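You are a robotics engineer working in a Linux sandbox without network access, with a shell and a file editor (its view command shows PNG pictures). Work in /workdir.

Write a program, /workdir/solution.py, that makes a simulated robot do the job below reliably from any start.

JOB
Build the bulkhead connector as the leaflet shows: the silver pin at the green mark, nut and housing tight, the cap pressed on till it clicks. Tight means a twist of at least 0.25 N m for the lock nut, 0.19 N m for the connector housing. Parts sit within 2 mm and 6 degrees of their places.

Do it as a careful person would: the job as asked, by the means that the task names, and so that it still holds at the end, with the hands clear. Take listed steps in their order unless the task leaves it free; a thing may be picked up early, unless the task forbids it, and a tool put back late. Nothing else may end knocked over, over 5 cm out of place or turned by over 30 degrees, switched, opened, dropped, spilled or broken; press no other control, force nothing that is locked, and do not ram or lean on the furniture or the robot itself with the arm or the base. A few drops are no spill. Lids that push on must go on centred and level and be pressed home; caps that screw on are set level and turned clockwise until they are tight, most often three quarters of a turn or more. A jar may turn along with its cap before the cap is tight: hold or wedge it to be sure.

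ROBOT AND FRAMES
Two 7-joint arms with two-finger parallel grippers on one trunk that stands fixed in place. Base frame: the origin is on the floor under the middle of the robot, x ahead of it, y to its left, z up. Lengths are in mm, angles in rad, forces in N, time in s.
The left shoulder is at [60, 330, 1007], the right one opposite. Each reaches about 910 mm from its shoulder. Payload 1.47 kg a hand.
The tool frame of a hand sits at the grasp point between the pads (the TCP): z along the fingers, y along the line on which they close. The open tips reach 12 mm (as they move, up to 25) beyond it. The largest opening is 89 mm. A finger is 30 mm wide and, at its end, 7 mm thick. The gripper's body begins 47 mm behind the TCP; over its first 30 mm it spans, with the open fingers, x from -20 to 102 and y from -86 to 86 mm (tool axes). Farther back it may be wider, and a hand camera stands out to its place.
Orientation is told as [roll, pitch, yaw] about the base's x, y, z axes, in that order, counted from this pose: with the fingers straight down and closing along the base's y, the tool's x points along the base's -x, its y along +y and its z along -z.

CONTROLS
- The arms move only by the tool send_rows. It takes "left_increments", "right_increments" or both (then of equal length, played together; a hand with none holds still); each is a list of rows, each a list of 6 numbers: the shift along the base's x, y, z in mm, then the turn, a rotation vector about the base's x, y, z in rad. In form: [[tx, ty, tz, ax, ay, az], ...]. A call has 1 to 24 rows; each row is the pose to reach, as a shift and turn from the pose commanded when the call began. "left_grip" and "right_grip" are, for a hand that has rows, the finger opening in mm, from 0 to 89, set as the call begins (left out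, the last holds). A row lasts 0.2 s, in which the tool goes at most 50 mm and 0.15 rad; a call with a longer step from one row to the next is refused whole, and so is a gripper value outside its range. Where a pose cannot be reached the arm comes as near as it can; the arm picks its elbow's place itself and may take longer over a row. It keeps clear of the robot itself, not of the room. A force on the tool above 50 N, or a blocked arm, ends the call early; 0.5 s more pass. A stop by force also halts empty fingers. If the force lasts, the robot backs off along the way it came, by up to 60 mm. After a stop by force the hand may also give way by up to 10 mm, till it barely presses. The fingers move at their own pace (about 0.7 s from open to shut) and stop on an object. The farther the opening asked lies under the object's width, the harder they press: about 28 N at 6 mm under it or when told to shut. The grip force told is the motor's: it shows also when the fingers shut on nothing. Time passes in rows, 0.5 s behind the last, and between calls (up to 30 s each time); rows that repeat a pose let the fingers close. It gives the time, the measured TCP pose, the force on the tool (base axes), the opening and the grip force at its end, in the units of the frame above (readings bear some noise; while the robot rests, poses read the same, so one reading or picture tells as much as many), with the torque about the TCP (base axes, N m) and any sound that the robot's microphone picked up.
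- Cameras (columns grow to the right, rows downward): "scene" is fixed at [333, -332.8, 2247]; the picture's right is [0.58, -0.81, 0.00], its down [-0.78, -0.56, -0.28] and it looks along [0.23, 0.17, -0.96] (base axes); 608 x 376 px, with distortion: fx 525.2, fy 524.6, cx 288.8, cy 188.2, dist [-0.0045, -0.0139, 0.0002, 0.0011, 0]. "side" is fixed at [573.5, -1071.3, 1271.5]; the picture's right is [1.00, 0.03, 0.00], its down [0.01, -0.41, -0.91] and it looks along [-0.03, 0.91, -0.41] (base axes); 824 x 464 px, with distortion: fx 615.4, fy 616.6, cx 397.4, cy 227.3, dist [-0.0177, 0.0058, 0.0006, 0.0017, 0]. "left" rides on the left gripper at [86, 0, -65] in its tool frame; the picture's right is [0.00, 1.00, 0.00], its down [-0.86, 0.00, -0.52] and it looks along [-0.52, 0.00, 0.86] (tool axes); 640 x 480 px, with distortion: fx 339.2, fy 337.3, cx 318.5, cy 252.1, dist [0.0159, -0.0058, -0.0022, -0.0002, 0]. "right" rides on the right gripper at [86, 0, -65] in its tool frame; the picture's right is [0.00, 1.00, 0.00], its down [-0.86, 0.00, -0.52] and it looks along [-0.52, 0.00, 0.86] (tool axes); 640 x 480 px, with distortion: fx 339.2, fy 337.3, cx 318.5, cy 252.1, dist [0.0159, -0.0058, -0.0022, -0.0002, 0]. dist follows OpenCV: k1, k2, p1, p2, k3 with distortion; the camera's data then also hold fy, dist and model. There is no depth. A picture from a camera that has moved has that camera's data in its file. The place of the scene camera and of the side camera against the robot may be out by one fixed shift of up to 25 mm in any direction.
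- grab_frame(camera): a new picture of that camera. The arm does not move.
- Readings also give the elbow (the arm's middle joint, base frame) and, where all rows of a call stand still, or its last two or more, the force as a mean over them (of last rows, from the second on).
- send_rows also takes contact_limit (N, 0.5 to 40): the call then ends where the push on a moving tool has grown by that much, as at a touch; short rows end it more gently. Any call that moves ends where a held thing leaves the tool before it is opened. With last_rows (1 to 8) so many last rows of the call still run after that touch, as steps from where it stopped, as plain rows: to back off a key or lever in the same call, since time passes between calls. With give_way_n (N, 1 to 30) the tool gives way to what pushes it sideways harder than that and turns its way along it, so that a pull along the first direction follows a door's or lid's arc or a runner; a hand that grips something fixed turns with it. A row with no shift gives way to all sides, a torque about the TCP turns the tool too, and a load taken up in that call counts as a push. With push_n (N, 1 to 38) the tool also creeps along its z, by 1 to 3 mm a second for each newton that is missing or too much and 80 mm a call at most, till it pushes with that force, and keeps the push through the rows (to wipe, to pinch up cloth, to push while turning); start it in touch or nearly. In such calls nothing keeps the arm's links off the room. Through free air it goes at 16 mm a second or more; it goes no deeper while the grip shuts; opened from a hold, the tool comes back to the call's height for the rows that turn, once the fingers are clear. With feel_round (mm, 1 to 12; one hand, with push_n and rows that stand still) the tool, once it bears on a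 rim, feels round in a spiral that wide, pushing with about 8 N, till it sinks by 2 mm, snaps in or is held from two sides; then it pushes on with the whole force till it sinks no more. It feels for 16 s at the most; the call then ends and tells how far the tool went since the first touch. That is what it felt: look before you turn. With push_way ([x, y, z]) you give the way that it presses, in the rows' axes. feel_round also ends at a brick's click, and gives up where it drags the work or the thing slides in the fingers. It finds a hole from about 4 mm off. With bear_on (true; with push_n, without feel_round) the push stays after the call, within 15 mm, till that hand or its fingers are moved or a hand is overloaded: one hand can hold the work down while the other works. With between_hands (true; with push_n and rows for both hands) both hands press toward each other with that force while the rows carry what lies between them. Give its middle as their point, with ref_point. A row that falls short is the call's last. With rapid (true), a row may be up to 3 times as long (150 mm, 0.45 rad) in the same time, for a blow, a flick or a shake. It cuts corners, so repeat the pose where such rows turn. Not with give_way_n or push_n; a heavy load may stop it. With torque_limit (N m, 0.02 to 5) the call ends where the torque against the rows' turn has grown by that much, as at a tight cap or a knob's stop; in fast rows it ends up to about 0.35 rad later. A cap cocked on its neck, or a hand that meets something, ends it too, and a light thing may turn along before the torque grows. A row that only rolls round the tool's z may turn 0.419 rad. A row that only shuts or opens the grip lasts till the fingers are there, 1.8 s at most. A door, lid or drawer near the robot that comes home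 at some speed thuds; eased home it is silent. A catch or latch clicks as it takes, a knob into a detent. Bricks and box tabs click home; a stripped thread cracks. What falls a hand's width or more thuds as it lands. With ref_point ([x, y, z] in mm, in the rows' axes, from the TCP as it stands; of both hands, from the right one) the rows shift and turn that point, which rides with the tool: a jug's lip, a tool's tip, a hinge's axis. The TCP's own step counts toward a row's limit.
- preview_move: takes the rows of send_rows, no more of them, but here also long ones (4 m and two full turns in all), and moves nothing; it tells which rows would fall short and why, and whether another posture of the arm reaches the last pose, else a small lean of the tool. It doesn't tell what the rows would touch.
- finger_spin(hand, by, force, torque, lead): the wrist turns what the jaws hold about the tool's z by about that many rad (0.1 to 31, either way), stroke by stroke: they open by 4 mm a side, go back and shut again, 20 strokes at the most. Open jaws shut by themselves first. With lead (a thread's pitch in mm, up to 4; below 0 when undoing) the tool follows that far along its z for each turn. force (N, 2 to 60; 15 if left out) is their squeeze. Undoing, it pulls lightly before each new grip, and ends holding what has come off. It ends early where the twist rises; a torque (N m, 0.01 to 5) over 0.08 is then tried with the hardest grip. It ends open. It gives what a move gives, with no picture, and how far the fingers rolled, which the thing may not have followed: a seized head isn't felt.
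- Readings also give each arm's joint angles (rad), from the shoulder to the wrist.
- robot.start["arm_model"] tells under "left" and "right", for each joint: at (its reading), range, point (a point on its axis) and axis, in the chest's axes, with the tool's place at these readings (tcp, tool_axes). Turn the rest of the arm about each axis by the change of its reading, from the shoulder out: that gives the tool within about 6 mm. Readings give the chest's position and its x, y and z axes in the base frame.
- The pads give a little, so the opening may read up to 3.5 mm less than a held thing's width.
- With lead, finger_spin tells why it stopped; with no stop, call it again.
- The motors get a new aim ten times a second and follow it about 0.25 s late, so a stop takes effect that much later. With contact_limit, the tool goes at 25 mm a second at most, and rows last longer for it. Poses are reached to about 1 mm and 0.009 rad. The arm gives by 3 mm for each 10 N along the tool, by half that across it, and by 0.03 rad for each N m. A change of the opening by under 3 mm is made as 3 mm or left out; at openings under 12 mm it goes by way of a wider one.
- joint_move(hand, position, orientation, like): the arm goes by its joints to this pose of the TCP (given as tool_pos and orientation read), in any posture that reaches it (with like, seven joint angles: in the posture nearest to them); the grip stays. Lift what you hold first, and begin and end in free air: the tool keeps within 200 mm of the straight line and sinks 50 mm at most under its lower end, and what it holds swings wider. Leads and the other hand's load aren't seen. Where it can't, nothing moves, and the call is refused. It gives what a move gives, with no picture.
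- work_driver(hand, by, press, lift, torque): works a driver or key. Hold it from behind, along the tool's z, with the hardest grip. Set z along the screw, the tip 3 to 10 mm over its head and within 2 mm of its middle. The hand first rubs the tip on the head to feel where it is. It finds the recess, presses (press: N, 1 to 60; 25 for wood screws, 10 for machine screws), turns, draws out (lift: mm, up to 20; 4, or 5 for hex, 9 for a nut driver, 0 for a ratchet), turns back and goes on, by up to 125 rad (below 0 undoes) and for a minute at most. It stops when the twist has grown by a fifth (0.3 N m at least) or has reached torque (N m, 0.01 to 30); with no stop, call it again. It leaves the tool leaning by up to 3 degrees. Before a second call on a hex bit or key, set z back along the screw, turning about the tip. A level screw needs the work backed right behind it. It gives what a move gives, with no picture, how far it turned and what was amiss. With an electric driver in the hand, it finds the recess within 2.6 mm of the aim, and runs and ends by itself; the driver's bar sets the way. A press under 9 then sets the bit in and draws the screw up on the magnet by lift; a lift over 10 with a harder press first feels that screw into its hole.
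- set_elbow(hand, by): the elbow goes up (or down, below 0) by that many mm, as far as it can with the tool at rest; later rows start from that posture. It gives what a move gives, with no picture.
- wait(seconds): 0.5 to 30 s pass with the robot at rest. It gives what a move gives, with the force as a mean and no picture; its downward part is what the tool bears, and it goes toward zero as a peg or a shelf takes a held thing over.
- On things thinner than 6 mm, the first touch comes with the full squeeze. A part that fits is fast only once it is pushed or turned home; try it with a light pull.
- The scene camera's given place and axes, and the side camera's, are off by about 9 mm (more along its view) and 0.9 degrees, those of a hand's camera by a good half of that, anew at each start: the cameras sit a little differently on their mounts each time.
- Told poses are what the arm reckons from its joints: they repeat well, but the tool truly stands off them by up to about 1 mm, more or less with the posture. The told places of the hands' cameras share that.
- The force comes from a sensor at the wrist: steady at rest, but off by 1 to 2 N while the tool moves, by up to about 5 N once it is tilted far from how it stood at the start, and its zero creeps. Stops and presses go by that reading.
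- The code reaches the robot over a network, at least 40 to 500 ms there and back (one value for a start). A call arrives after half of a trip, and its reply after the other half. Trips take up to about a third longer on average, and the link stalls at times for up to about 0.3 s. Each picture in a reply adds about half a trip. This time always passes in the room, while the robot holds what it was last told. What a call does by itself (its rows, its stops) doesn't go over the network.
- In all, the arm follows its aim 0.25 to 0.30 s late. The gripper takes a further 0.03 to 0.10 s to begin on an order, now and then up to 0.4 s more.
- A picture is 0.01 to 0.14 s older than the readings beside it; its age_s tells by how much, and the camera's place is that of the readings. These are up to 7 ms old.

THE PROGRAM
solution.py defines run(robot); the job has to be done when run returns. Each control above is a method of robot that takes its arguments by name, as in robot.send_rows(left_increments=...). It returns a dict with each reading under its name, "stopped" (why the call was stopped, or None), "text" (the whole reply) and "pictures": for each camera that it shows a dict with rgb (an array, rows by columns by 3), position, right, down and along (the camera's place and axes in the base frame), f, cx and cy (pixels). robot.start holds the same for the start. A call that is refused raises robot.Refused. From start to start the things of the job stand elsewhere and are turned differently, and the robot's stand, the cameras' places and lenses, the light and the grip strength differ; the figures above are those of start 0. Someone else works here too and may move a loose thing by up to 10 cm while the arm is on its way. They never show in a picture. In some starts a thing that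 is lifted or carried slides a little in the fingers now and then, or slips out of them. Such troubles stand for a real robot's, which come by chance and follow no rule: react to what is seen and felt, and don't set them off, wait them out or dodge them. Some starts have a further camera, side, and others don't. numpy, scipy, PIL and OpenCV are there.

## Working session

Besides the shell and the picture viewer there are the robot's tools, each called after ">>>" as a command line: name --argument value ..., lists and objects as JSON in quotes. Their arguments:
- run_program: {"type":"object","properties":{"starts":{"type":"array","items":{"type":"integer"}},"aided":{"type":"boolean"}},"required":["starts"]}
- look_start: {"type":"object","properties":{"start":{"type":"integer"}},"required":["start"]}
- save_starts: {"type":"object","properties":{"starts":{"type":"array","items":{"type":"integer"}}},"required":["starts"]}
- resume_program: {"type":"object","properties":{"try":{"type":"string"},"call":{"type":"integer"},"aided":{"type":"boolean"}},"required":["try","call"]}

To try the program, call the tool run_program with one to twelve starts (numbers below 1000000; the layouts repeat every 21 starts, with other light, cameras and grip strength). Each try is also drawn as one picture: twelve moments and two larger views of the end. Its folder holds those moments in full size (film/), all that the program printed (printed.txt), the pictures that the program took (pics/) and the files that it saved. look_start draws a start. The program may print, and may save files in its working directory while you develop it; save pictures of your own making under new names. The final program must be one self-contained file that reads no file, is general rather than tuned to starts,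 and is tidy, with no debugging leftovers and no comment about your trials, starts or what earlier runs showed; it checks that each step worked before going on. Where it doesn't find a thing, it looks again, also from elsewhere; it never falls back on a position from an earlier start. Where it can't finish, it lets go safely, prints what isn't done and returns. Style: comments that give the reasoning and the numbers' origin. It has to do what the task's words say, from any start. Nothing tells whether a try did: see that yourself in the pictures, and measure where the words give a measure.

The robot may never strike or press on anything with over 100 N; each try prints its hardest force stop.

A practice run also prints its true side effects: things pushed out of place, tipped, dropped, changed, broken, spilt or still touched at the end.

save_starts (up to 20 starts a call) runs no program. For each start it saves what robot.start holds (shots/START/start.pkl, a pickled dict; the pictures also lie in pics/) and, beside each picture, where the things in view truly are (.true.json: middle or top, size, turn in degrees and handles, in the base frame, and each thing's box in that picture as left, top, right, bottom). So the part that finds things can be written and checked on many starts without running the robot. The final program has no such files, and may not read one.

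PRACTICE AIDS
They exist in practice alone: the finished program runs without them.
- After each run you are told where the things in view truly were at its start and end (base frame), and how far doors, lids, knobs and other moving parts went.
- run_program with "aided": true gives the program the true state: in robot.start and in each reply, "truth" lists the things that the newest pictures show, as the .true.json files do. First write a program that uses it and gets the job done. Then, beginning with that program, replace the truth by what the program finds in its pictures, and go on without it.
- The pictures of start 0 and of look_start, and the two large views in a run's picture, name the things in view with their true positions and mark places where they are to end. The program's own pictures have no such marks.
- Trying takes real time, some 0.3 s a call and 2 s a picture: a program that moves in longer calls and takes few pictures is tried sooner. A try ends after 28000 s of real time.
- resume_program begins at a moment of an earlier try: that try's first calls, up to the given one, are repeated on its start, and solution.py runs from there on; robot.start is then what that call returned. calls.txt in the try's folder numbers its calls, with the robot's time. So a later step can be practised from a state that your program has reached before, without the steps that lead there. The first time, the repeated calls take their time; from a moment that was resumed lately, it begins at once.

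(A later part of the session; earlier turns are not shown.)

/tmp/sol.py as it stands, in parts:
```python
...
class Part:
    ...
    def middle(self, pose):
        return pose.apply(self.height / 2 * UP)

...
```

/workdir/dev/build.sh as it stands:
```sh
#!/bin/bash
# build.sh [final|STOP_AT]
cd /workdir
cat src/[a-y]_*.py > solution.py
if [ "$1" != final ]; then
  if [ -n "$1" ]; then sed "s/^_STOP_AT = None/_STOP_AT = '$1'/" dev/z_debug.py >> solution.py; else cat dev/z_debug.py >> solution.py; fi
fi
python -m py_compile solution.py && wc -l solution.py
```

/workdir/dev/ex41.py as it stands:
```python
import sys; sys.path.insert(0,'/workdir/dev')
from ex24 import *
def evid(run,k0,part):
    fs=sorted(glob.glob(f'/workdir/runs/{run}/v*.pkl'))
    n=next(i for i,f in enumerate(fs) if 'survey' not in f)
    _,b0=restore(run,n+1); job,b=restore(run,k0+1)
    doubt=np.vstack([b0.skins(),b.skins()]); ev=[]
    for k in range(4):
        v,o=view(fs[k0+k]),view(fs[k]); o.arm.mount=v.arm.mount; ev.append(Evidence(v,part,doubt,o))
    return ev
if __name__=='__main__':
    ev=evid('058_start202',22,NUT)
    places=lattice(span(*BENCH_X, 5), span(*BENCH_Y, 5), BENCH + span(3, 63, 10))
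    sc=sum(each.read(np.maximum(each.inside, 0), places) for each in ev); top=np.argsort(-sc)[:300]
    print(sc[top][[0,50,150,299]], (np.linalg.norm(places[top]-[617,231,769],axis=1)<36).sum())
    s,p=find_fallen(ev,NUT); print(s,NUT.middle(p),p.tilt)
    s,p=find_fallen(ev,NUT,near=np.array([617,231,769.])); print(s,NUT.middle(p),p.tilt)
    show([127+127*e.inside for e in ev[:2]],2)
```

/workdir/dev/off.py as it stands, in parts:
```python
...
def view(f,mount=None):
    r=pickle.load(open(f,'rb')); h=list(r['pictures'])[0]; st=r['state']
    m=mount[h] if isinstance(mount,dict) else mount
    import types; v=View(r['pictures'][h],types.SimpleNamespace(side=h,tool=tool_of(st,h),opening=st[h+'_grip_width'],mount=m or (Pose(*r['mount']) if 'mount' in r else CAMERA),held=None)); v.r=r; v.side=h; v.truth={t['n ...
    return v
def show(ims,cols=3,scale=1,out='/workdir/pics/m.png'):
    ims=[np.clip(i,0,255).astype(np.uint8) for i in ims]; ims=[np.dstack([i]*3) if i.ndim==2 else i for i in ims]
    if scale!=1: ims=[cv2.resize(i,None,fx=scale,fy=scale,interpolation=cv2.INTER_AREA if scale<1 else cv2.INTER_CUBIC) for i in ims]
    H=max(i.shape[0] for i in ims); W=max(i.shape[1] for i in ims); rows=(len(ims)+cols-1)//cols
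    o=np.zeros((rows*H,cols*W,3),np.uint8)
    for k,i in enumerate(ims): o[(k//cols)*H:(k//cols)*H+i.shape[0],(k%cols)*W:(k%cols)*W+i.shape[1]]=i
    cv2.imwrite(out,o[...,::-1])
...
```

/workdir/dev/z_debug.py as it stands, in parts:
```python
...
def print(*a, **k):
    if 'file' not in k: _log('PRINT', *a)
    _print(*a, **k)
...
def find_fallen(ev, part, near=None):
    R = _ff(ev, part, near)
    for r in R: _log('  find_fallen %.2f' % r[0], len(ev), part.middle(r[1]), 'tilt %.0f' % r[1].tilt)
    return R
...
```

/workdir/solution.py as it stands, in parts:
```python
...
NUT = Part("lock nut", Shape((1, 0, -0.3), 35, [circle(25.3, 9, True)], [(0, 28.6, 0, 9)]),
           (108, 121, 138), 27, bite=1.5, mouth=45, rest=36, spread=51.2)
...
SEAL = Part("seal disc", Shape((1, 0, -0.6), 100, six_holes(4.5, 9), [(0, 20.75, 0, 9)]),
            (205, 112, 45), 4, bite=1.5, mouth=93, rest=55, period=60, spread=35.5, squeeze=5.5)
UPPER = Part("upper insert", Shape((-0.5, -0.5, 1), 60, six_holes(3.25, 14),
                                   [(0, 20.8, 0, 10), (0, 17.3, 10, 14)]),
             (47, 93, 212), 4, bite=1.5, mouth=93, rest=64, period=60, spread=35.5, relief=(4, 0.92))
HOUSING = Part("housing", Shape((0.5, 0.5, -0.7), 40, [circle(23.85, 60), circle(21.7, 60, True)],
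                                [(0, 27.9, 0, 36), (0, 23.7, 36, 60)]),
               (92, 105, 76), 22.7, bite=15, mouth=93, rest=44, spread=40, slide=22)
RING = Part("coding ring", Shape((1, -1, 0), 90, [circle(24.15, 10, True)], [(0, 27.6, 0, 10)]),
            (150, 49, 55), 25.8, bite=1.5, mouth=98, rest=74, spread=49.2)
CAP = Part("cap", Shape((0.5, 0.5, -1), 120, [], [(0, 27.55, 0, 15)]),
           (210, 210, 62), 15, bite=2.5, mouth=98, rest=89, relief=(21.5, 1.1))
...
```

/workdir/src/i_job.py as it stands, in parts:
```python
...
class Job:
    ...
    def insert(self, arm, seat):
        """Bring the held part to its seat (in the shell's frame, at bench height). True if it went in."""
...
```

```bash
cd /workdir && for r in 061_start209 062_start209; do echo == $r; grep -E "SEEK|^ take|STEP|PRINT|inspect|find_fallen|set_down" runs/$r/log.txt | cut -c1-200; done
```

```text
== 061_start209
  find_fallen -0.52 4 [ 508.7 -503.1  759.6] tilt 116
  find_fallen -0.78 4 [ 522.6 -467.1  765.4] tilt 64
  find_fallen -1.69 4 [662.3 -81.4 777.7] tilt 57
  find_fallen 5.53 4 [732.4  96.5 750.6] tilt 0
  SEEK upper insert trust True True fallen True [732.4  96.5 753.6] yaw 33.2 tilt 179.7 axis h30 err [-0.5  1.5 -0.4] dyaw 5.2 truetilt 180 cpu 14
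  find_fallen -0.17 4 [ 782.7 -229.1  785.4] tilt 20
  find_fallen -0.58 4 [666.1 -96.6 767.9] tilt 14
  find_fallen -1.37 4 [ 890.5 -341.2  786.9] tilt 149
  find_fallen 5.97 4 [ 728.5 -392.2  747.4] tilt 179
  SEEK cap trust True True fallen False [ 728.6 -392.1  740. ] yaw -111.4 tilt 0.0 axis h171 err [-0.4 -0.1  0.5] dyaw 0.0 truetilt 0 cpu 14
STEP upper_insert call 81 cpu 40
 take upper insert left h33 lean 19 -> h-64 lean 19 gap 7 [732.4  96.5 753.6] yaw 33.2 tilt 179.7 to [580.  100.  754.1] cost 0.4 spare 61 218
  set_down [580.  100.  754.1] yaw -63.8 tilt 179.7
  find_fallen 3.28 4 [581.6 100.2 751.5] tilt 14
  find_fallen 8.68 8 [580.4  99.7 750.7] tilt 1
  SEEK upper insert trust True True fallen True [580.4  99.7 753.7] yaw -131.8 tilt 178.9 axis h120 err [ 0.4  0.8 -0.3] dyaw 17.2 truetilt 180 cpu 11
 take upper insert right h-133 lean -38 -> h118 lean 46 gap 7 [580.4  99.7 753.7] yaw -131.8 tilt 178.9 to [573.  150.  761.6] cost 3.1 spare -1 43
  set_down [573.  150.  761.6] yaw 118.0 tilt 96.2
  find_fallen 2.66 4 [572.8 151.6 760.6] tilt 92
  find_fallen 8.11 8 [570.8 154.5 760.7] tilt 89
  SEEK upper insert trust True True fallen True [574.1 148.3 760.6] yaw 28.2 tilt 89.2 axis h118 err [-0.2  1.5 -0.3] dyaw 0.2 truetilt 90 cpu 11
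 take upper insert left h-62 lean 18 -> h55 lean -39 gap 7 [574.1 148.3 760.6] yaw 28.2 tilt 89.2 to [581.8 146.7 751. ] cost 1.6 spare 240 104
  set_down [581.8 146.7 751. ] yaw 139.6 tilt 32.1
  find_fallen 2.59 4 [578.3 141.5 744.3] tilt 179
  find_fallen 2.10 4 [579.8 141.7 752.1] tilt 158
  find_fallen 8.77 8 [577.4 141.5 747. ] tilt 1
  SEEK upper insert trust True True fallen False [577.3 141.5 740. ] yaw 39.6 tilt 0.0 axis h-123 err [0.3 0.5 0. ] dyaw 0.6 truetilt 0 cpu 14
 take upper insert right h35 lean 19 -> h25 lean 19 gap 7 [577.3 141.5 740. ] yaw 39.6 tilt 0.0 to [ 665.1 -100.   804. ] cost 0.0 spare 105 158
  inspect upper insert want 64 [-0.1  0.3 64.2] yaw -89.9 tilt 1.7 [0.81] err [ 0.5 -0.5  0.2] dyaw 0.1 truetilt 0
STEP housing call 204 cpu 98
 take housing right h5 lean 19 -> h21 lean 19 gap 7 [ 783.  -229.7  740. ] yaw 0.0 tilt 0.0 to [664.4 -99.8 784. ] cost 0.0 spare 76 159
PRINT the housing slipped out of the fingers; looking again
  SEEK housing trust True True fallen False [ 784.6 -222.5  740. ] yaw 0.0 tilt 0.0 axis h141 err [ 0.6  0.5 -0. ] dyaw 0.0 truetilt 0 cpu 1
 take housing right h-5 lean 19 -> h21 lean 19 gap 7 [ 784.6 -222.5  740. ] yaw 0.0 tilt 0.0 to [664.4 -99.8 784. ] cost 0.0 spare 72 159
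  inspect housing want 44 [-0.8 -0.4 44. ] yaw -0.0 tilt 1.1 [0.55] err [-0.4 -0.8 -0. ] dyaw 0.0 truetilt 0
STEP ring call 275 cpu 101
 take coding ring right h-35 lean 19 -> h21 lean 19 gap 7 [ 568.3 -201.8  740. ] yaw 0.0 tilt 0.0 to [664.8 -99.5 814. ] cost 0.5 spare 248 153
  inspect coding ring want 74 [ 0.5  0.1 75.1] yaw 0.0 tilt 0.5 [0.75] err [0.5 0.4 1.1] dyaw 0.0 truetilt 0
STEP cap call 290 cpu 101
 take cap right h-6 lean 19 -> h21 lean 19 gap 7 [ 728.6 -392.1  740. ] yaw -111.4 tilt 0.0 to [664.9 -99.7 829. ] cost 0.0 spare 134 156
  inspect cap want 89 [ 0.5  0.  88.8] yaw -0.0 tilt 0.2 [1.0] err [ 0.2 -0.7  0.3] dyaw 0.0 truetilt 0
== 062_start209
  find_fallen 1.08 4 [579.2 102.6 748.2] tilt 4
  find_fallen -0.66 4 [ 512.  -463.7  767.5] tilt 116
  find_fallen -1.46 4 [692.6 -29.1 767. ] tilt 107
  find_fallen 6.98 8 [578.9 102.6 747. ] tilt 2
  SEEK upper insert trust True True fallen False [578.7 102.5 740. ] yaw 104.7 tilt 0.0 axis h-128 err [-0.3  0.5  0. ] dyaw -0.3 truetilt 0 cpu 17
  find_fallen 1.24 4 [ 582.5 -396.9  748.1] tilt 178
  find_fallen -0.17 4 [ 782.5 -227.9  780.8] tilt 155
  find_fallen -0.73 4 [ 661.5 -100.   770.1] tilt 174
  find_fallen 7.02 8 [ 582.6 -397.5  747.2] tilt 180
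  SEEK cap trust True True fallen True [ 582.6 -397.5  754.7] yaw 173.1 tilt 179.5 axis h141 err [-0.4  0.5  0.2] dyaw 0.0 truetilt 180 cpu 16
STEP upper_insert call 82 cpu 45
 take upper insert right h40 lean 19 -> h25 lean 19 gap 7 [578.7 102.5 740. ] yaw 104.7 tilt 0.0 to [665.1 -99.9 804. ] cost 0.0 spare 131 158
  inspect upper insert want 64 [ 0.5  0.6 64.1] yaw -89.9 tilt 1.2 [0.8] err [-0.1 -0.1  0.1] dyaw -0.0 truetilt 0
STEP housing call 97 cpu 46
 take housing right h5 lean 19 -> h21 lean 19 gap 7 [ 782.7 -229.6  740. ] yaw -0.0 tilt 0.0 to [664.3 -99.7 784. ] cost 0.0 spare 77 159
  inspect housing want 44 [-0.4 -0.5 44. ] yaw -0.0 tilt 0.7 [0.56] err [-0.9  0.1 -0. ] dyaw 0.0 truetilt 0
STEP ring call 156 cpu 47
 take coding ring right h-35 lean 19 -> h21 lean 19 gap 7 [ 568.4 -202.6  740. ] yaw 0.0 tilt 0.0 to [664.1 -99.5 814. ] cost 0.5 spare 248 154
  inspect coding ring want 74 [ 0.7  0.3 74.9] yaw -0.0 tilt 0.6 [0.7] err [-0.4 -0.8  0.9] dyaw 0.0 truetilt 0
STEP cap call 171 cpu 48
 take cap right h173 lean -38 -> h118 lean 47 gap 7 [ 582.6 -397.5  754.7] yaw 173.1 tilt 179.5 to [572.5 150.  768.7] cost 1.5 spare -1 44
  set_down [572.5 150.  768.7] yaw 118.0 tilt 95.1
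  find_fallen 2.72 4 [576.2 158.  766.8] tilt 88
  find_fallen 8.37 8 [575.8 157.6 767.2] tilt 89
  SEEK cap trust True True fallen True [579.3 150.9 767.1] yaw -151.9 tilt 89.2 axis h118 err [-0.2  0.6 -0.8] dyaw 0.0 truetilt 90 cpu 10
 take cap left h-62 lean 18 -> h26 lean -37 gap 7 [579.3 150.9 767.1] yaw -151.9 tilt 89.2 to [581.9 196.3 755.2] cost 0.8 spare 235 48
  set_down [581.9 196.3 755.2] yaw -53.2 tilt 33.6
PRINT the cap slipped out of the fingers; looking again
  find_fallen 3.10 4 [629.8 220.5 748.5] tilt 177
  find_fallen 8.87 8 [629.3 220.1 747.3] tilt 180
  SEEK cap trust True True fallen False [629.4 220.1 740. ] yaw 29.8 tilt 0.0 axis h-100 err [0.4 1.1 0.5] dyaw 0.0 truetilt 0 cpu 10
 take cap left h-45 lean 19 -> h-35 lean 19 gap 7 [629.4 220.1 740. ] yaw 29.8 tilt 0.0 to [ 664.8 -100.1  829. ] cost 0.2 spare 210 61
  inspect cap want 89 [ 0.2  0.1 89.1] yaw 0.0 tilt 0.5 [1.0] err [ 0.2 -0.8  0.6] dyaw 0.0 truetilt 0
```

```bash
cd /workdir && cp -r src old/src_062 && dev/build.sh && cat dev/x_slip.py >> solution.py && cat >> solution.py <<'EOF'
def _WHICH(rng):
    return [NUT, SEAL, UPPER, HOUSING, RING, CAP]
EOF
```

```text
1958 solution.py
```

>>> run_program --starts '[174,175,176,177,178,179,180,181]' --aided true

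```text
start 174: the program ran to its end; ended at 1810 s after 740 calls; force stops 0; side effects: none; picture: runs/063_start174/film.png
truly, at the start (base frame, mm): flange gasket middle [715.0, 220.0, 756.0], turned -90.0 degrees; lower insert middle [605.0, 67.0, 755.0], turned -57.0 degrees; earth pin middle [735.0, -135.0, 787.0], turned -90.0 degrees; contact pin middle [735.0, -171.0, 785.0], turned -90.0 degrees; contact pin middle [695.0, -99.0, 785.0], turned -90.0 degrees; contact pin middle [695.0, -135.0, 785.0], turned -90.0 degrees; contact pin middle [695.0, -171.0, 785.0], turned -90.0 degrees; contact pin middle [735.0, -99.0, 785.0], turned -90.0 degrees; seal disc middle [857.0, 191.0, 744.0], turned -61.0 degrees; upper insert middle [598.0, 183.0, 747.0], turned -17.0 degrees; coding ring middle [644.0, -252.0, 745.0], turned 110.0 degrees; lock nut middle [783.0, 325.0, 745.0], turned 39.0 degrees; connector housing middle [870.0, 101.0, 770.0], turned 67.0 degrees; dust cap middle [738.0, -286.0, 747.0], turned -37.0 degrees; connector shell middle [715.0, 50.0, 763.0], turned -90.0 degrees
truly, at the end (base frame, mm): flange gasket middle [715.0, 50.0, 766.0], turned -110.0 degrees; lower insert middle [716.0, 50.0, 779.0], turned -91.0 degrees; earth pin middle [715.0, 38.0, 790.0], turned -91.0 degrees; contact pin middle [726.0, 44.0, 788.0], turned -29.0 degrees; contact pin middle [704.0, 57.0, 788.0], turned -90.0 degrees; contact pin middle [715.0, 63.0, 788.0], turned 59.0 degrees; contact pin middle [726.0, 56.0, 788.0], turned -92.0 degrees; contact pin middle [704.0, 44.0, 788.0], turned -60.0 degrees; seal disc middle [715.0, 50.0, 800.0], turned -31.0 degrees; upper insert middle [715.0, 50.0, 811.0], turned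 -31.0 degrees; coding ring middle [715.0, 50.0, 819.0], turned -128.0 degrees; lock nut middle [715.0, 50.0, 772.0], turned -5.0 degrees; connector housing middle [715.0, 50.0, 808.0], turned 131.0 degrees; dust cap middle [715.0, 50.0, 836.0], turned 1.0 degrees
the gasket slipped out of the fingers; looking again
the gasket slipped out of the fingers; looking again
the gasket slipped out of the fingers; looking again
FORCED lock nut 0.4; looking again
the gold pin slipped out of the fingers; looking again
FORCED seal disc 0.3; looking again
FORCED upper insert 0.0; looking again
FORCED housing 0.0; looking again
FORCED coding ring 1.0; looking again
FORCED cap 0.0; looking again

start 175: the program ran to its end; ended at 1284 s after 548 calls; force stops 0; side effects: none; picture: runs/063_start175/film.png
truly, at the start (base frame, mm): flange gasket middle [669.0, 217.0, 756.0], turned -89.0 degrees; lower insert middle [846.0, 380.0, 755.0], turned 130.0 degrees; earth pin middle [685.0, -135.0, 787.0], turned -90.0 degrees; contact pin middle [685.0, -171.0, 785.0], turned -90.0 degrees; contact pin middle [645.0, -99.0, 785.0], turned -90.0 degrees; contact pin middle [645.0, -135.0, 785.0], turned -90.0 degrees; contact pin middle [645.0, -171.0, 785.0], turned -90.0 degrees; contact pin middle [685.0, -99.0, 785.0], turned -90.0 degrees; seal disc middle [565.0, -35.0, 744.0], turned -108.0 degrees; upper insert middle [565.0, 213.0, 747.0], turned -148.0 degrees; coding ring middle [824.0, -22.0, 745.0], turned -54.0 degrees; lock nut middle [762.0, 345.0, 745.0], turned 29.0 degrees; connector housing middle [817.0, -114.0, 770.0], turned -13.0 degrees; dust cap middle [720.0, -250.0, 747.0], turned -100.0 degrees
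truly, at the end (base frame, mm): flange gasket middle [665.0, 51.0, 766.0], turned -89.0 degrees; lower insert middle [666.0, 50.0, 779.0], turned -90.0 degrees; earth pin middle [665.0, 38.0, 790.0], turned -91.0 degrees; contact pin middle [676.0, 44.0, 788.0], turned -61.0 degrees; contact pin middle [654.0, 57.0, 788.0], turned -77.0 degrees; contact pin middle [665.0, 63.0, 788.0], turned -31.0 degrees; contact pin middle [676.0, 56.0, 788.0], turned -67.0 degrees; contact pin middle [654.0, 44.0, 788.0], turned -75.0 degrees; seal disc middle [665.0, 50.0, 800.0], turned -91.0 degrees; upper insert middle [665.0, 51.0, 811.0], turned -91.0 degrees; coding ring middle [665.0, 50.0, 819.0], turned -138.0 degrees; lock nut middle [665.0, 50.0, 772.0], turned 16.0 degrees; connector housing middle [665.0, 50.0, 808.0], turned 40.0 degrees; dust cap middle [665.0, 50.0, 836.0], turned -90.0 degrees
FORCED lock nut 0.0; looking again
FORCED seal disc 0.0; looking again
FORCED upper insert 0.0; looking again
FORCED housing 0.6; looking again
the coding ring is not where it was; looking again
FORCED coding ring 0.3; looking again
FORCED cap 0.0; looking again

start 176: the program ran to its end; ended at 1576 s after 584 calls; force stops 0; side effects: none; picture: runs/063_start176/film.png
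truly, at the start (base frame, mm): flange gasket middle [665.0, 170.0, 756.0], turned -90.0 degrees; lower insert middle [560.0, 345.0, 755.0], turned -98.0 degrees; earth pin middle [685.0, -185.0, 787.0], turned -90.0 degrees; contact pin middle [685.0, -221.0, 785.0], turned -90.0 degrees; contact pin middle [645.0, -149.0, 785.0], turned -90.0 degrees; contact pin middle [645.0, -185.0, 785.0], turned -90.0 degrees; contact pin middle [645.0, -221.0, 785.0], turned -90.0 degrees; contact pin middle [685.0, -149.0, 785.0], turned -90.0 degrees; seal disc middle [564.0, 90.0, 744.0], turned -178.0 degrees; upper insert middle [840.0, 25.0, 747.0], turned 83.0 degrees; coding ring middle [577.0, -81.0, 745.0], turned -98.0 degrees; lock nut middle [706.0, 313.0, 745.0], turned -79.0 degrees; connector housing middle [821.0, -57.0, 770.0], turned 112.0 degrees; dust cap middle [668.0, -361.0, 747.0], turned 81.0 degrees; connector shell middle [665.0, 0.0, 763.0], turned -90.0 degrees
truly, at the end (base frame, mm): flange gasket middle [665.0, 0.0, 766.0], turned -89.0 degrees; lower insert middle [667.0, 0.0, 779.0], turned -91.0 degrees; earth pin middle [666.0, -12.0, 790.0], turned -90.0 degrees; contact pin middle [676.0, 7.0, 788.0], turned -60.0 degrees; contact pin middle [655.0, -5.0, 788.0], turned -59.0 degrees; contact pin middle [666.0, 13.0, 788.0], turned -93.0 degrees; contact pin middle [677.0, -6.0, 788.0], turned -60.0 degrees; contact pin middle [655.0, 7.0, 788.0], turned -55.0 degrees; seal disc middle [666.0, 1.0, 800.0], turned 149.0 degrees; upper insert middle [666.0, 1.0, 811.0], turned 29.0 degrees; coding ring middle [665.0, 0.0, 819.0], turned -20.0 degrees; lock nut middle [665.0, 0.0, 772.0], turned -96.0 degrees; connector housing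 middle [665.0, 0.0, 808.0], turned 153.0 degrees; dust cap middle [665.0, 0.0, 835.0], turned 72.0 degrees
FORCED lock nut 0.5; looking again
FORCED seal disc 0.0; looking again
FORCED upper insert 0.2; looking again
FORCED housing 0.0; looking again
FORCED coding ring 0.7; looking again
FORCED cap 0.0; looking again
the cap slipped out of the fingers; looking again

start 177: the program ran to its end; ended at 1324 s after 486 calls; force stops 0; side effects: none; picture: runs/063_start177/film.png
truly, at the start (base frame, mm): flange gasket middle [665.0, 120.0, 756.0], turned -90.0 degrees; lower insert middle [547.0, -38.0, 755.0], turned -102.0 degrees; earth pin middle [685.0, -235.0, 787.0], turned -90.0 degrees; contact pin middle [685.0, -271.0, 785.0], turned -90.0 degrees; contact pin middle [645.0, -199.0, 785.0], turned -90.0 degrees; contact pin middle [645.0, -235.0, 785.0], turned -90.0 degrees; contact pin middle [645.0, -271.0, 785.0], turned -90.0 degrees; contact pin middle [685.0, -199.0, 785.0], turned -90.0 degrees; seal disc middle [562.0, 160.0, 744.0], turned -62.0 degrees; upper insert middle [789.0, 218.0, 747.0], turned 157.0 degrees; coding ring middle [556.0, -199.0, 745.0], turned -160.0 degrees; lock nut middle [705.0, 276.0, 745.0], turned 142.0 degrees; connector housing middle [778.0, -33.0, 770.0], turned -164.0 degrees; dust cap middle [762.0, -362.0, 747.0], turned -84.0 degrees
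truly, at the end (base frame, mm): flange gasket middle [664.0, -50.0, 766.0], turned -97.0 degrees; lower insert middle [665.0, -50.0, 779.0], turned -90.0 degrees; earth pin middle [664.0, -62.0, 790.0], turned -89.0 degrees; contact pin middle [675.0, -44.0, 788.0], turned -61.0 degrees; contact pin middle [653.0, -56.0, 788.0], turned -62.0 degrees; contact pin middle [664.0, -37.0, 788.0], turned -90.0 degrees; contact pin middle [675.0, -56.0, 788.0], turned -60.0 degrees; contact pin middle [653.0, -44.0, 788.0], turned -29.0 degrees; seal disc middle [664.0, -50.0, 800.0], turned -90.0 degrees; upper insert middle [663.0, -50.0, 811.0], turned -90.0 degrees; coding ring middle [556.0, -199.0, 745.0], turned -160.0 degrees; lock nut middle [665.0, -49.0, 772.0], turned 128.0 degrees; connector housing middle [866.0, 0.0, 768.0], turned 174.0 degrees; dust cap middle [762.0, -362.0, 747.0], turned -84.0 degrees
FORCED lock nut 0.0; looking again
FORCED seal disc 0.0; looking again
FORCED upper insert 0.0; looking again
the upper insert is not where it was; looking again
FORCED housing 0.2; looking again
Stopped: there is no clear way to take the housing. Not done: housing, coding ring, cap.

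start 178: the program ran to its end; ended at 1464 s after 640 calls; force stops 0; side effects: none; picture: runs/063_start178/film.png
truly, at the start (base frame, mm): flange gasket middle [665.0, 120.0, 756.0], turned -90.0 degrees; lower insert middle [772.0, 41.0, 755.0], turned 40.0 degrees; earth pin middle [685.0, -235.0, 787.0], turned -90.0 degrees; contact pin middle [685.0, -271.0, 785.0], turned -90.0 degrees; contact pin middle [645.0, -199.0, 785.0], turned -90.0 degrees; contact pin middle [645.0, -235.0, 785.0], turned -90.0 degrees; contact pin middle [645.0, -271.0, 785.0], turned -90.0 degrees; contact pin middle [685.0, -199.0, 785.0], turned -90.0 degrees; seal disc middle [799.0, 205.0, 744.0], turned 53.0 degrees; upper insert middle [563.0, 84.0, 747.0], turned -45.0 degrees; coding ring middle [568.0, -164.0, 745.0], turned -173.0 degrees; lock nut middle [645.0, 244.0, 745.0], turned -100.0 degrees; connector housing middle [806.0, -201.0, 770.0], turned 169.0 degrees; dust cap middle [717.0, -506.0, 747.0], turned -49.0 degrees; connector shell middle [665.0, -50.0, 763.0], turned -90.0 degrees
truly, at the end (base frame, mm): flange gasket middle [665.0, -50.0, 766.0], turned -110.0 degrees; lower insert middle [666.0, -49.0, 779.0], turned -89.0 degrees; earth pin middle [665.0, -62.0, 790.0], turned -90.0 degrees; contact pin middle [676.0, -43.0, 788.0], turned -59.0 degrees; contact pin middle [654.0, -56.0, 788.0], turned -58.0 degrees; contact pin middle [665.0, -37.0, 788.0], turned -89.0 degrees; contact pin middle [676.0, -56.0, 788.0], turned -61.0 degrees; contact pin middle [654.0, -43.0, 788.0], turned -41.0 degrees; seal disc middle [665.0, -50.0, 800.0], turned 90.0 degrees; upper insert middle [665.0, -49.0, 811.0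], turned -29.0 degrees; coding ring middle [665.0, -50.0, 819.0], turned -161.0 degrees; lock nut middle [665.0, -50.0, 772.0], turned -173.0 degrees; connector housing middle [665.0, -50.0, 808.0], turned -5.0 degrees; dust cap middle [665.0, -50.0, 836.0], turned 8.0 degrees
the gasket slipped out of the fingers; looking again
FORCED lock nut 0.7; looking again
FORCED seal disc 0.1; looking again
the seal disc slipped out of the fingers; looking again
FORCED upper insert 0.6; looking again
FORCED housing 0.1; looking again
FORCED coding ring 0.0; looking again
FORCED cap 0.0; looking again

start 179: the program ran to its end; ended at 1643 s after 637 calls; force stops 0; side effects: none; picture: runs/063_start179/film.png
truly, at the start (base frame, mm): flange gasket middle [662.0, 172.0, 756.0], turned -93.0 degrees; lower insert middle [798.0, 46.0, 755.0], turned -55.0 degrees; earth pin middle [685.0, -185.0, 787.0], turned -90.0 degrees; contact pin middle [685.0, -221.0, 785.0], turned -90.0 degrees; contact pin middle [645.0, -149.0, 785.0], turned -90.0 degrees; contact pin middle [645.0, -185.0, 785.0], turned -90.0 degrees; contact pin middle [645.0, -221.0, 785.0], turned -90.0 degrees; contact pin middle [685.0, -149.0, 785.0], turned -90.0 degrees; seal disc middle [547.0, 270.0, 744.0], turned 108.0 degrees; upper insert middle [666.0, 289.0, 747.0], turned -172.0 degrees; coding ring middle [822.0, -159.0, 745.0], turned -105.0 degrees; lock nut middle [566.0, 157.0, 745.0], turned 64.0 degrees; connector housing middle [786.0, -56.0, 770.0], turned 146.0 degrees; dust cap middle [735.0, -319.0, 747.0], turned -122.0 degrees; connector shell middle [665.0, 0.0, 763.0], turned -90.0 degrees
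truly, at the end (base frame, mm): flange gasket middle [665.0, 0.0, 766.0], turned -91.0 degrees; lower insert middle [666.0, 0.0, 779.0], turned -90.0 degrees; earth pin middle [665.0, -12.0, 790.0], turned -100.0 degrees; contact pin middle [675.0, 6.0, 788.0], turned -60.0 degrees; contact pin middle [654.0, -6.0, 788.0], turned -57.0 degrees; contact pin middle [665.0, 13.0, 788.0], turned -91.0 degrees; contact pin middle [675.0, -6.0, 788.0], turned -60.0 degrees; contact pin middle [654.0, 6.0, 788.0], turned -45.0 degrees; seal disc middle [665.0, 0.0, 800.0], turned -30.0 degrees; upper insert middle [665.0, 0.0, 811.0], turned -89.0 degrees; coding ring middle [666.0, 1.0, 819.0], turned 51.0 degrees; lock nut middle [665.0, 0.0, 772.0], turned 46.0 degrees; connector housing middle [665.0, 0.0, 808.0], turned -67.0 degrees; dust cap middle [665.0, 0.0, 835.0], turned 113.0 degrees
FORCED lock nut 0.7; looking again
FORCED seal disc 0.5; looking again
FORCED upper insert 0.9; looking again
the upper insert is not where it was; looking again
FORCED housing 0.0; looking again
FORCED coding ring 0.7; looking again
FORCED cap 0.3; looking again

start 180: the program ran to its end; ended at 1887 s after 701 calls; force stops 0; side effects: none; picture: runs/063_start180/film.png
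truly, at the start (base frame, mm): flange gasket middle [665.0, 170.0, 756.0], turned -90.0 degrees; lower insert middle [813.0, -228.0, 755.0], turned 54.0 degrees; earth pin middle [685.0, -185.0, 787.0], turned -90.0 degrees; contact pin middle [685.0, -221.0, 785.0], turned -90.0 degrees; contact pin middle [645.0, -149.0, 785.0], turned -90.0 degrees; contact pin middle [645.0, -185.0, 785.0], turned -90.0 degrees; contact pin middle [645.0, -221.0, 785.0], turned -90.0 degrees; contact pin middle [685.0, -149.0, 785.0], turned -90.0 degrees; seal disc middle [555.0, -52.0, 744.0], turned 155.0 degrees; upper insert middle [544.0, 123.0, 747.0], turned 76.0 degrees; coding ring middle [901.0, -323.0, 745.0], turned 43.0 degrees; lock nut middle [721.0, 285.0, 745.0], turned -73.0 degrees; connector housing middle [785.0, -65.0, 770.0], turned 95.0 degrees; dust cap middle [649.0, -303.0, 747.0], turned -103.0 degrees; connector shell middle [665.0, 0.0, 763.0], turned -90.0 degrees
truly, at the end (base frame, mm): flange gasket middle [665.0, 0.0, 766.0], turned -90.0 degrees; lower insert middle [666.0, 1.0, 779.0], turned -93.0 degrees; earth pin middle [665.0, -12.0, 790.0], turned -92.0 degrees; contact pin middle [676.0, -6.0, 788.0], turned -33.0 degrees; contact pin middle [654.0, 7.0, 788.0], turned -80.0 degrees; contact pin middle [666.0, 13.0, 788.0], turned -94.0 degrees; contact pin middle [676.0, 6.0, 788.0], turned -93.0 degrees; contact pin middle [654.0, -5.0, 788.0], turned -80.0 degrees; seal disc middle [665.0, 1.0, 800.0], turned 147.0 degrees; upper insert middle [665.0, 1.0, 811.0], turned 89.0 degrees; coding ring middle [665.0, 1.0, 819.0], turned 129.0 degrees; lock nut middle [665.0, 0.0, 772.0], turned -68.0 degrees; connector housing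 middle [665.0, 0.0, 808.0], turned 81.0 degrees; dust cap middle [652.0, -321.0, 768.0], turned 21.0 degrees
FORCED lock nut 0.6; looking again
FORCED seal disc 0.0; looking again
FORCED upper insert 0.7; looking again
FORCED housing 0.7; looking again
the fingers did not close on the housing; looking again
the fingers touched something on their way to the housing; looking again
FORCED coding ring 0.0; looking again
FORCED cap 0.9; looking again
Stopped: there is no clear way to take the cap. Not done: cap.

start 181: the program ran to its end; ended at 1467 s after 607 calls; force stops 0; side effects: none; picture: runs/063_start181/film.png
truly, at the start (base frame, mm): flange gasket middle [665.0, 120.0, 756.0], turned -90.0 degrees; lower insert middle [574.0, -208.0, 755.0], turned -1.0 degrees; earth pin middle [685.0, -235.0, 787.0], turned -90.0 degrees; contact pin middle [685.0, -271.0, 785.0], turned -90.0 degrees; contact pin middle [645.0, -199.0, 785.0], turned -90.0 degrees; contact pin middle [645.0, -235.0, 785.0], turned -90.0 degrees; contact pin middle [645.0, -271.0, 785.0], turned -90.0 degrees; contact pin middle [685.0, -199.0, 785.0], turned -90.0 degrees; seal disc middle [559.0, 171.0, 744.0], turned -79.0 degrees; upper insert middle [749.0, 37.0, 747.0], turned -140.0 degrees; coding ring middle [568.0, -322.0, 745.0], turned 90.0 degrees; lock nut middle [559.0, 50.0, 745.0], turned 175.0 degrees; connector housing middle [792.0, -122.0, 770.0], turned -119.0 degrees; dust cap middle [702.0, -409.0, 747.0], turned -138.0 degrees; connector shell middle [665.0, -50.0, 763.0], turned -90.0 degrees
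truly, at the end (base frame, mm): flange gasket middle [666.0, -49.0, 766.0], turned -99.0 degrees; lower insert middle [667.0, -49.0, 779.0], turned -90.0 degrees; earth pin middle [666.0, -62.0, 790.0], turned -90.0 degrees; contact pin middle [677.0, -43.0, 788.0], turned -60.0 degrees; contact pin middle [655.0, -55.0, 788.0], turned -61.0 degrees; contact pin middle [666.0, -37.0, 788.0], turned -90.0 degrees; contact pin middle [677.0, -55.0, 788.0], turned -62.0 degrees; contact pin middle [655.0, -43.0, 788.0], turned -42.0 degrees; seal disc middle [666.0, -49.0, 800.0], turned -31.0 degrees; upper insert middle [666.0, -49.0, 811.0], turned -30.0 degrees; coding ring middle [665.0, -50.0, 819.0], turned 62.0 degrees; lock nut middle [665.0, -49.0, 772.0], turned 177.0 degrees; connector housing middle [665.0, -49.0, 808.0], turned -123.0 degrees; dust cap middle [666.0, -49.0, 836.0], turned -90.0 degrees
FORCED lock nut 0.2; looking again
FORCED seal disc 0.9; looking again
FORCED upper insert 0.8; looking again
FORCED housing 0.0; looking again
FORCED coding ring 0.8; looking again
FORCED cap 0.0; looking again
```

```bash
cd /workdir && for r in 063_start177 063_start180; do echo == $r; grep -E "SEEK|^ take|STEP|PRINT|inspect|find_fallen|set_down|drag" runs/$r/log.txt | cut -c1-200 | tail -22; ls runs/$r/*.pkl | tail -3; done; cat dev/ex24.py; cat dev/vm.py
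```

```text
== 063_start177
  find_fallen 3.20 4 [575.2 228.2 743.1] tilt 180
  find_fallen 7.40 7 [574.7 228.  747. ] tilt 1
  SEEK upper insert trust True True fallen False [574.7 227.8 740. ] yaw 151.7 tilt 0.0 axis h-72 err [-0.3 -0.2 -0. ] dyaw -0.3 truetilt 0 cpu 16
 take upper insert left h-53 lean 19 -> h-54 lean 19 gap 7 [574.7 227.8 740. ] yaw 151.7 tilt 0.0 to [663.8 -49.  804. ] cost 0.5 spare 258 87
PRINT the upper insert is not where it was; looking again
  find_fallen 2.93 4 [653.6 245.3 747.4] tilt 2
  find_fallen 8.74 8 [653.3 245.1 747.2] tilt 1
  SEEK upper insert trust False True fallen False [653.6 245.1 740. ] yaw -28.8 tilt 0.0 axis h7 err [0.6 0.1 0. ] dyaw 0.2 truetilt 0 cpu 10
 take upper insert left h26 lean 19 -> h-34 lean 19 gap 7 [653.6 245.1 740. ] yaw -28.8 tilt 0.0 to [663.8 -49.  804. ] cost 0.2 spare 191 93
  inspect upper insert want 64 [-0.3 -0.7 63.9] yaw -89.0 tilt 1.4 [0.84] err [ 0.3  0.4 -0.1] dyaw -0.3 truetilt 0
STEP housing call 447 cpu 90
 take housing right h45 lean 25 -> h65 lean 25 gap 7 [778.6 -34.2 740. ] yaw -0.0 tilt 0.0 to [664.4 -49.  784. ] cost 0.8 spare 44 136
PRINT FORCED housing 0.2; looking again
  find_fallen 2.92 4 [867.2  -1.4 770.1] tilt 93
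  find_fallen -0.31 4 [667.3 114.7 771.3] tilt 121
  find_fallen 4.19 5 [866.6  -1.5 769.6] tilt 93
  SEEK housing trust True True fallen True [863.  -31.2 771. ] yaw -8.3 tilt 92.7 axis h83 err [ 0.6 -1.5  1.6] dyaw 0.0 truetilt 90 cpu 10
  find_fallen 2.98 4 [867.2  -1.2 770.9] tilt 94
  find_fallen -0.48 4 [666.7 114.6 771.9] tilt 121
  find_fallen 4.12 5 [867.2  -1.6 770.7] tilt 93
  SEEK housing trust False True fallen True [864.1 -31.4 772.3] yaw 176.9 tilt 93.1 axis h84 err [ 1.2 -1.6  2.7] dyaw 0.0 truetilt 90 cpu 11
PRINT Stopped: there is no clear way to take the housing. Not done: housing, coding ring, cap.
runs/063_start177/v100_housing_seek_fallen.pkl
runs/063_start177/v101_housing_seek_fallen.pkl
runs/063_start177/v102_housing_look_at.pkl
== 063_start180
PRINT FORCED coding ring 0.0; looking again
  SEEK coding ring trust True True fallen False [ 899.7 -320.4  740. ] yaw -0.0 tilt 0.0 axis h-12 err [0.7 0.6 0. ] dyaw 0.0 truetilt 0 cpu 0
 take coding ring right h-15 lean 38 -> h69 lean 38 gap 7 [ 899.7 -320.4  740. ] yaw -0.0 tilt 0.0 to [664.2   1.2 814. ] cost 7.5 spare 14 141
  inspect coding ring want 74 [ 0.5  0.3 75.5] yaw -0.0 tilt 0.6 [0.77] err [0.1 0.  1.5] dyaw 0.0 truetilt 0
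STEP cap call 621 cpu 124
 take cap right h35 lean 19 -> h29 lean 19 gap 7 [ 649.2 -302.2  740. ] yaw -0.0 tilt 0.0 to [664.6   0.7 829. ] cost 0.2 spare 202 114
PRINT FORCED cap 0.9; looking again
  find_fallen 3.37 4 [655.6 -97.4 751.8] tilt 8
  find_fallen 7.40 8 [655.6 -97.6 749.3] tilt 176
  SEEK cap trust True True fallen True [655.4 -97.1 756.8] yaw 57.2 tilt 176.3 axis h-71 err [-0.4  0.4 -0.7] dyaw 0.0 truetilt 175 cpu 10
 take cap right h56 lean -27 -> h110 lean 60 gap 7 [655.4 -97.1 756.8] yaw 57.2 tilt 176.3 to [ 652.5 -325.   768.7] cost 19.2 spare -1 7
  set_down [ 652.5 -325.   768.7] yaw 110.0 tilt 95.1
  find_fallen 1.71 4 [904.   20.2 781.8] tilt 39
  find_fallen 1.17 4 [ 652.2 -321.8  768.3] tilt 92
  find_fallen 2.05 5 [903.6  20.6 782.3] tilt 42
  SEEK cap trust True True fallen True [908.4  19.5 776.6] yaw 65.4 tilt 41.6 axis h167 err [251.6 341.6  14.3] dyaw 0.0 truetilt 90 cpu 11
  find_fallen 1.68 4 [902.4  20.3 784.1] tilt 41
  find_fallen 1.66 4 [903.3  20.3 783.4] tilt 140
  find_fallen 1.18 4 [ 652.4 -321.9  767.6] tilt 89
  find_fallen 2.02 5 [903.8  20.6 782.2] tilt 43
  SEEK cap trust False True fallen True [908.6  19.  776.7] yaw 65.2 tilt 42.8 axis h162 err [251.8 341.6  14.2] dyaw 0.0 truetilt 90 cpu 13
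PRINT Stopped: there is no clear way to take the cap. Not done: cap.
runs/063_start180/v139_cap_seek_fallen.pkl
runs/063_start180/v140_cap_seek_fallen.pkl
runs/063_start180/v141_cap_look_at.pkl
import sys; sys.path.insert(0,'/workdir/dev')
from world import *
def restore(run,n):
    fs=sorted(glob.glob(f'/workdir/runs/{run}/v*.pkl')); d=pickle.load(open(fs[n-1],'rb')); job=Job(Rob); b=job.bench
    for k,v in d['bench'].items(): setattr(b,k,Pose(*v))
    b.built=d['built']; job.core=Pose(*d['core']); b.stand=Pose(*d['stand']); gold=list(GOLD)
    for nm,at,ax in d['lying']: b.lying[gold.pop() if nm=='gold pin' else next(p for p in LOOSE+PINS if p.name==nm)]=Pose(at,ax)
    return job,b
if __name__=='__main__':
    job,b=restore('045_start113',82); p=EARTH; b.fallen.add(p); print(b.lying[p].at,b.free_slots(),b.rack.at,b.rack.yaw)
    blocks=b.blocks(but=p)
    for cost,pose,period in job.stopovers(p,b.lying[p]):
        if cost!=RELAY: continue
        onward=clear_grasps(b.arms,p,pose,blocks); handy=[g for g in onward if g.source is pose and g.cost<7]
        stands=[s for s in job.stopovers(p,pose) if s[0]<RELAY]
        w=easiest(handy,stands[0][1],1,blocks); w2=easiest(onward,stands[0][1],1,blocks)
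        print(round(heading_of(pose.axes[:,2])),len(onward),len(handy),len(stands),w and desc(w,pose),w2 and (w2.cost,desc(w2,pose)))
"""vm.py run pattern... : montage of saved views (cropped), with the held part's believed outline"""
import sys; sys.path.insert(0,'/workdir/dev')
from off import *
PARTS={p.name:p for p in LOOSE+PINS}
if __name__=='__main__':
    a=sys.argv[1:]; full='-f' in a; a=[x for x in a if x!='-f']
    fs=[]
    for x in a:
        r,p=x.split('/'); fs+=sorted(glob.glob(f'/workdir/runs/{r}*/v*{p}*.pkl'))
    ims=[]
    for f in fs[:24]:
        v=view(f); im=255*(np.clip(v.rgb,0,255)/255)**.8
        ims.append(label(im if full else im[100:460,120:520],f.split('/')[-2]+'\n'+os.path.basename(f)[:-4]))
    show(ims,3 if full else 5)
```

```bash
cd /workdir && ls runs/063_start180/*.pkl | tail -12 && cat > dev/ex44.py <<'EOF'
import sys; sys.path.insert(0,'/workdir/dev')
from ex41 import *
ev=evid('063_start180',136,CAP)
for s,p in find_fallen(ev,CAP): print(s,CAP.middle(p),p.tilt)
show([e.view.rgb for e in ev[1:4]]+[127+127*e.inside for e in ev[1:4]],3)
EOF
python dev/ex44.py
```

```text
runs/063_start180/v130_cap_look_at.pkl
runs/063_start180/v131_cap_seek_fallen.pkl
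runs/063_start180/v132_cap_seek_fallen.pkl
runs/063_start180/v133_cap_seek_fallen.pkl
runs/063_start180/v134_cap_seek_fallen.pkl
runs/063_start180/v135_cap_look_at.pkl
runs/063_start180/v136_cap_look_at.pkl
runs/063_start180/v137_cap_seek_fallen.pkl
runs/063_start180/v138_cap_seek_fallen.pkl
runs/063_start180/v139_cap_seek_fallen.pkl
runs/063_start180/v140_cap_seek_fallen.pkl
runs/063_start180/v141_cap_look_at.pkl
1.6775167373275657 [902.37  20.34 784.13] 41.09814367012821
1.6625304086699315 [903.33  20.29 783.38] 139.9963737392641
1.1838813988118289 [ 652.4  -321.86  767.63] 88.93596302865977
```

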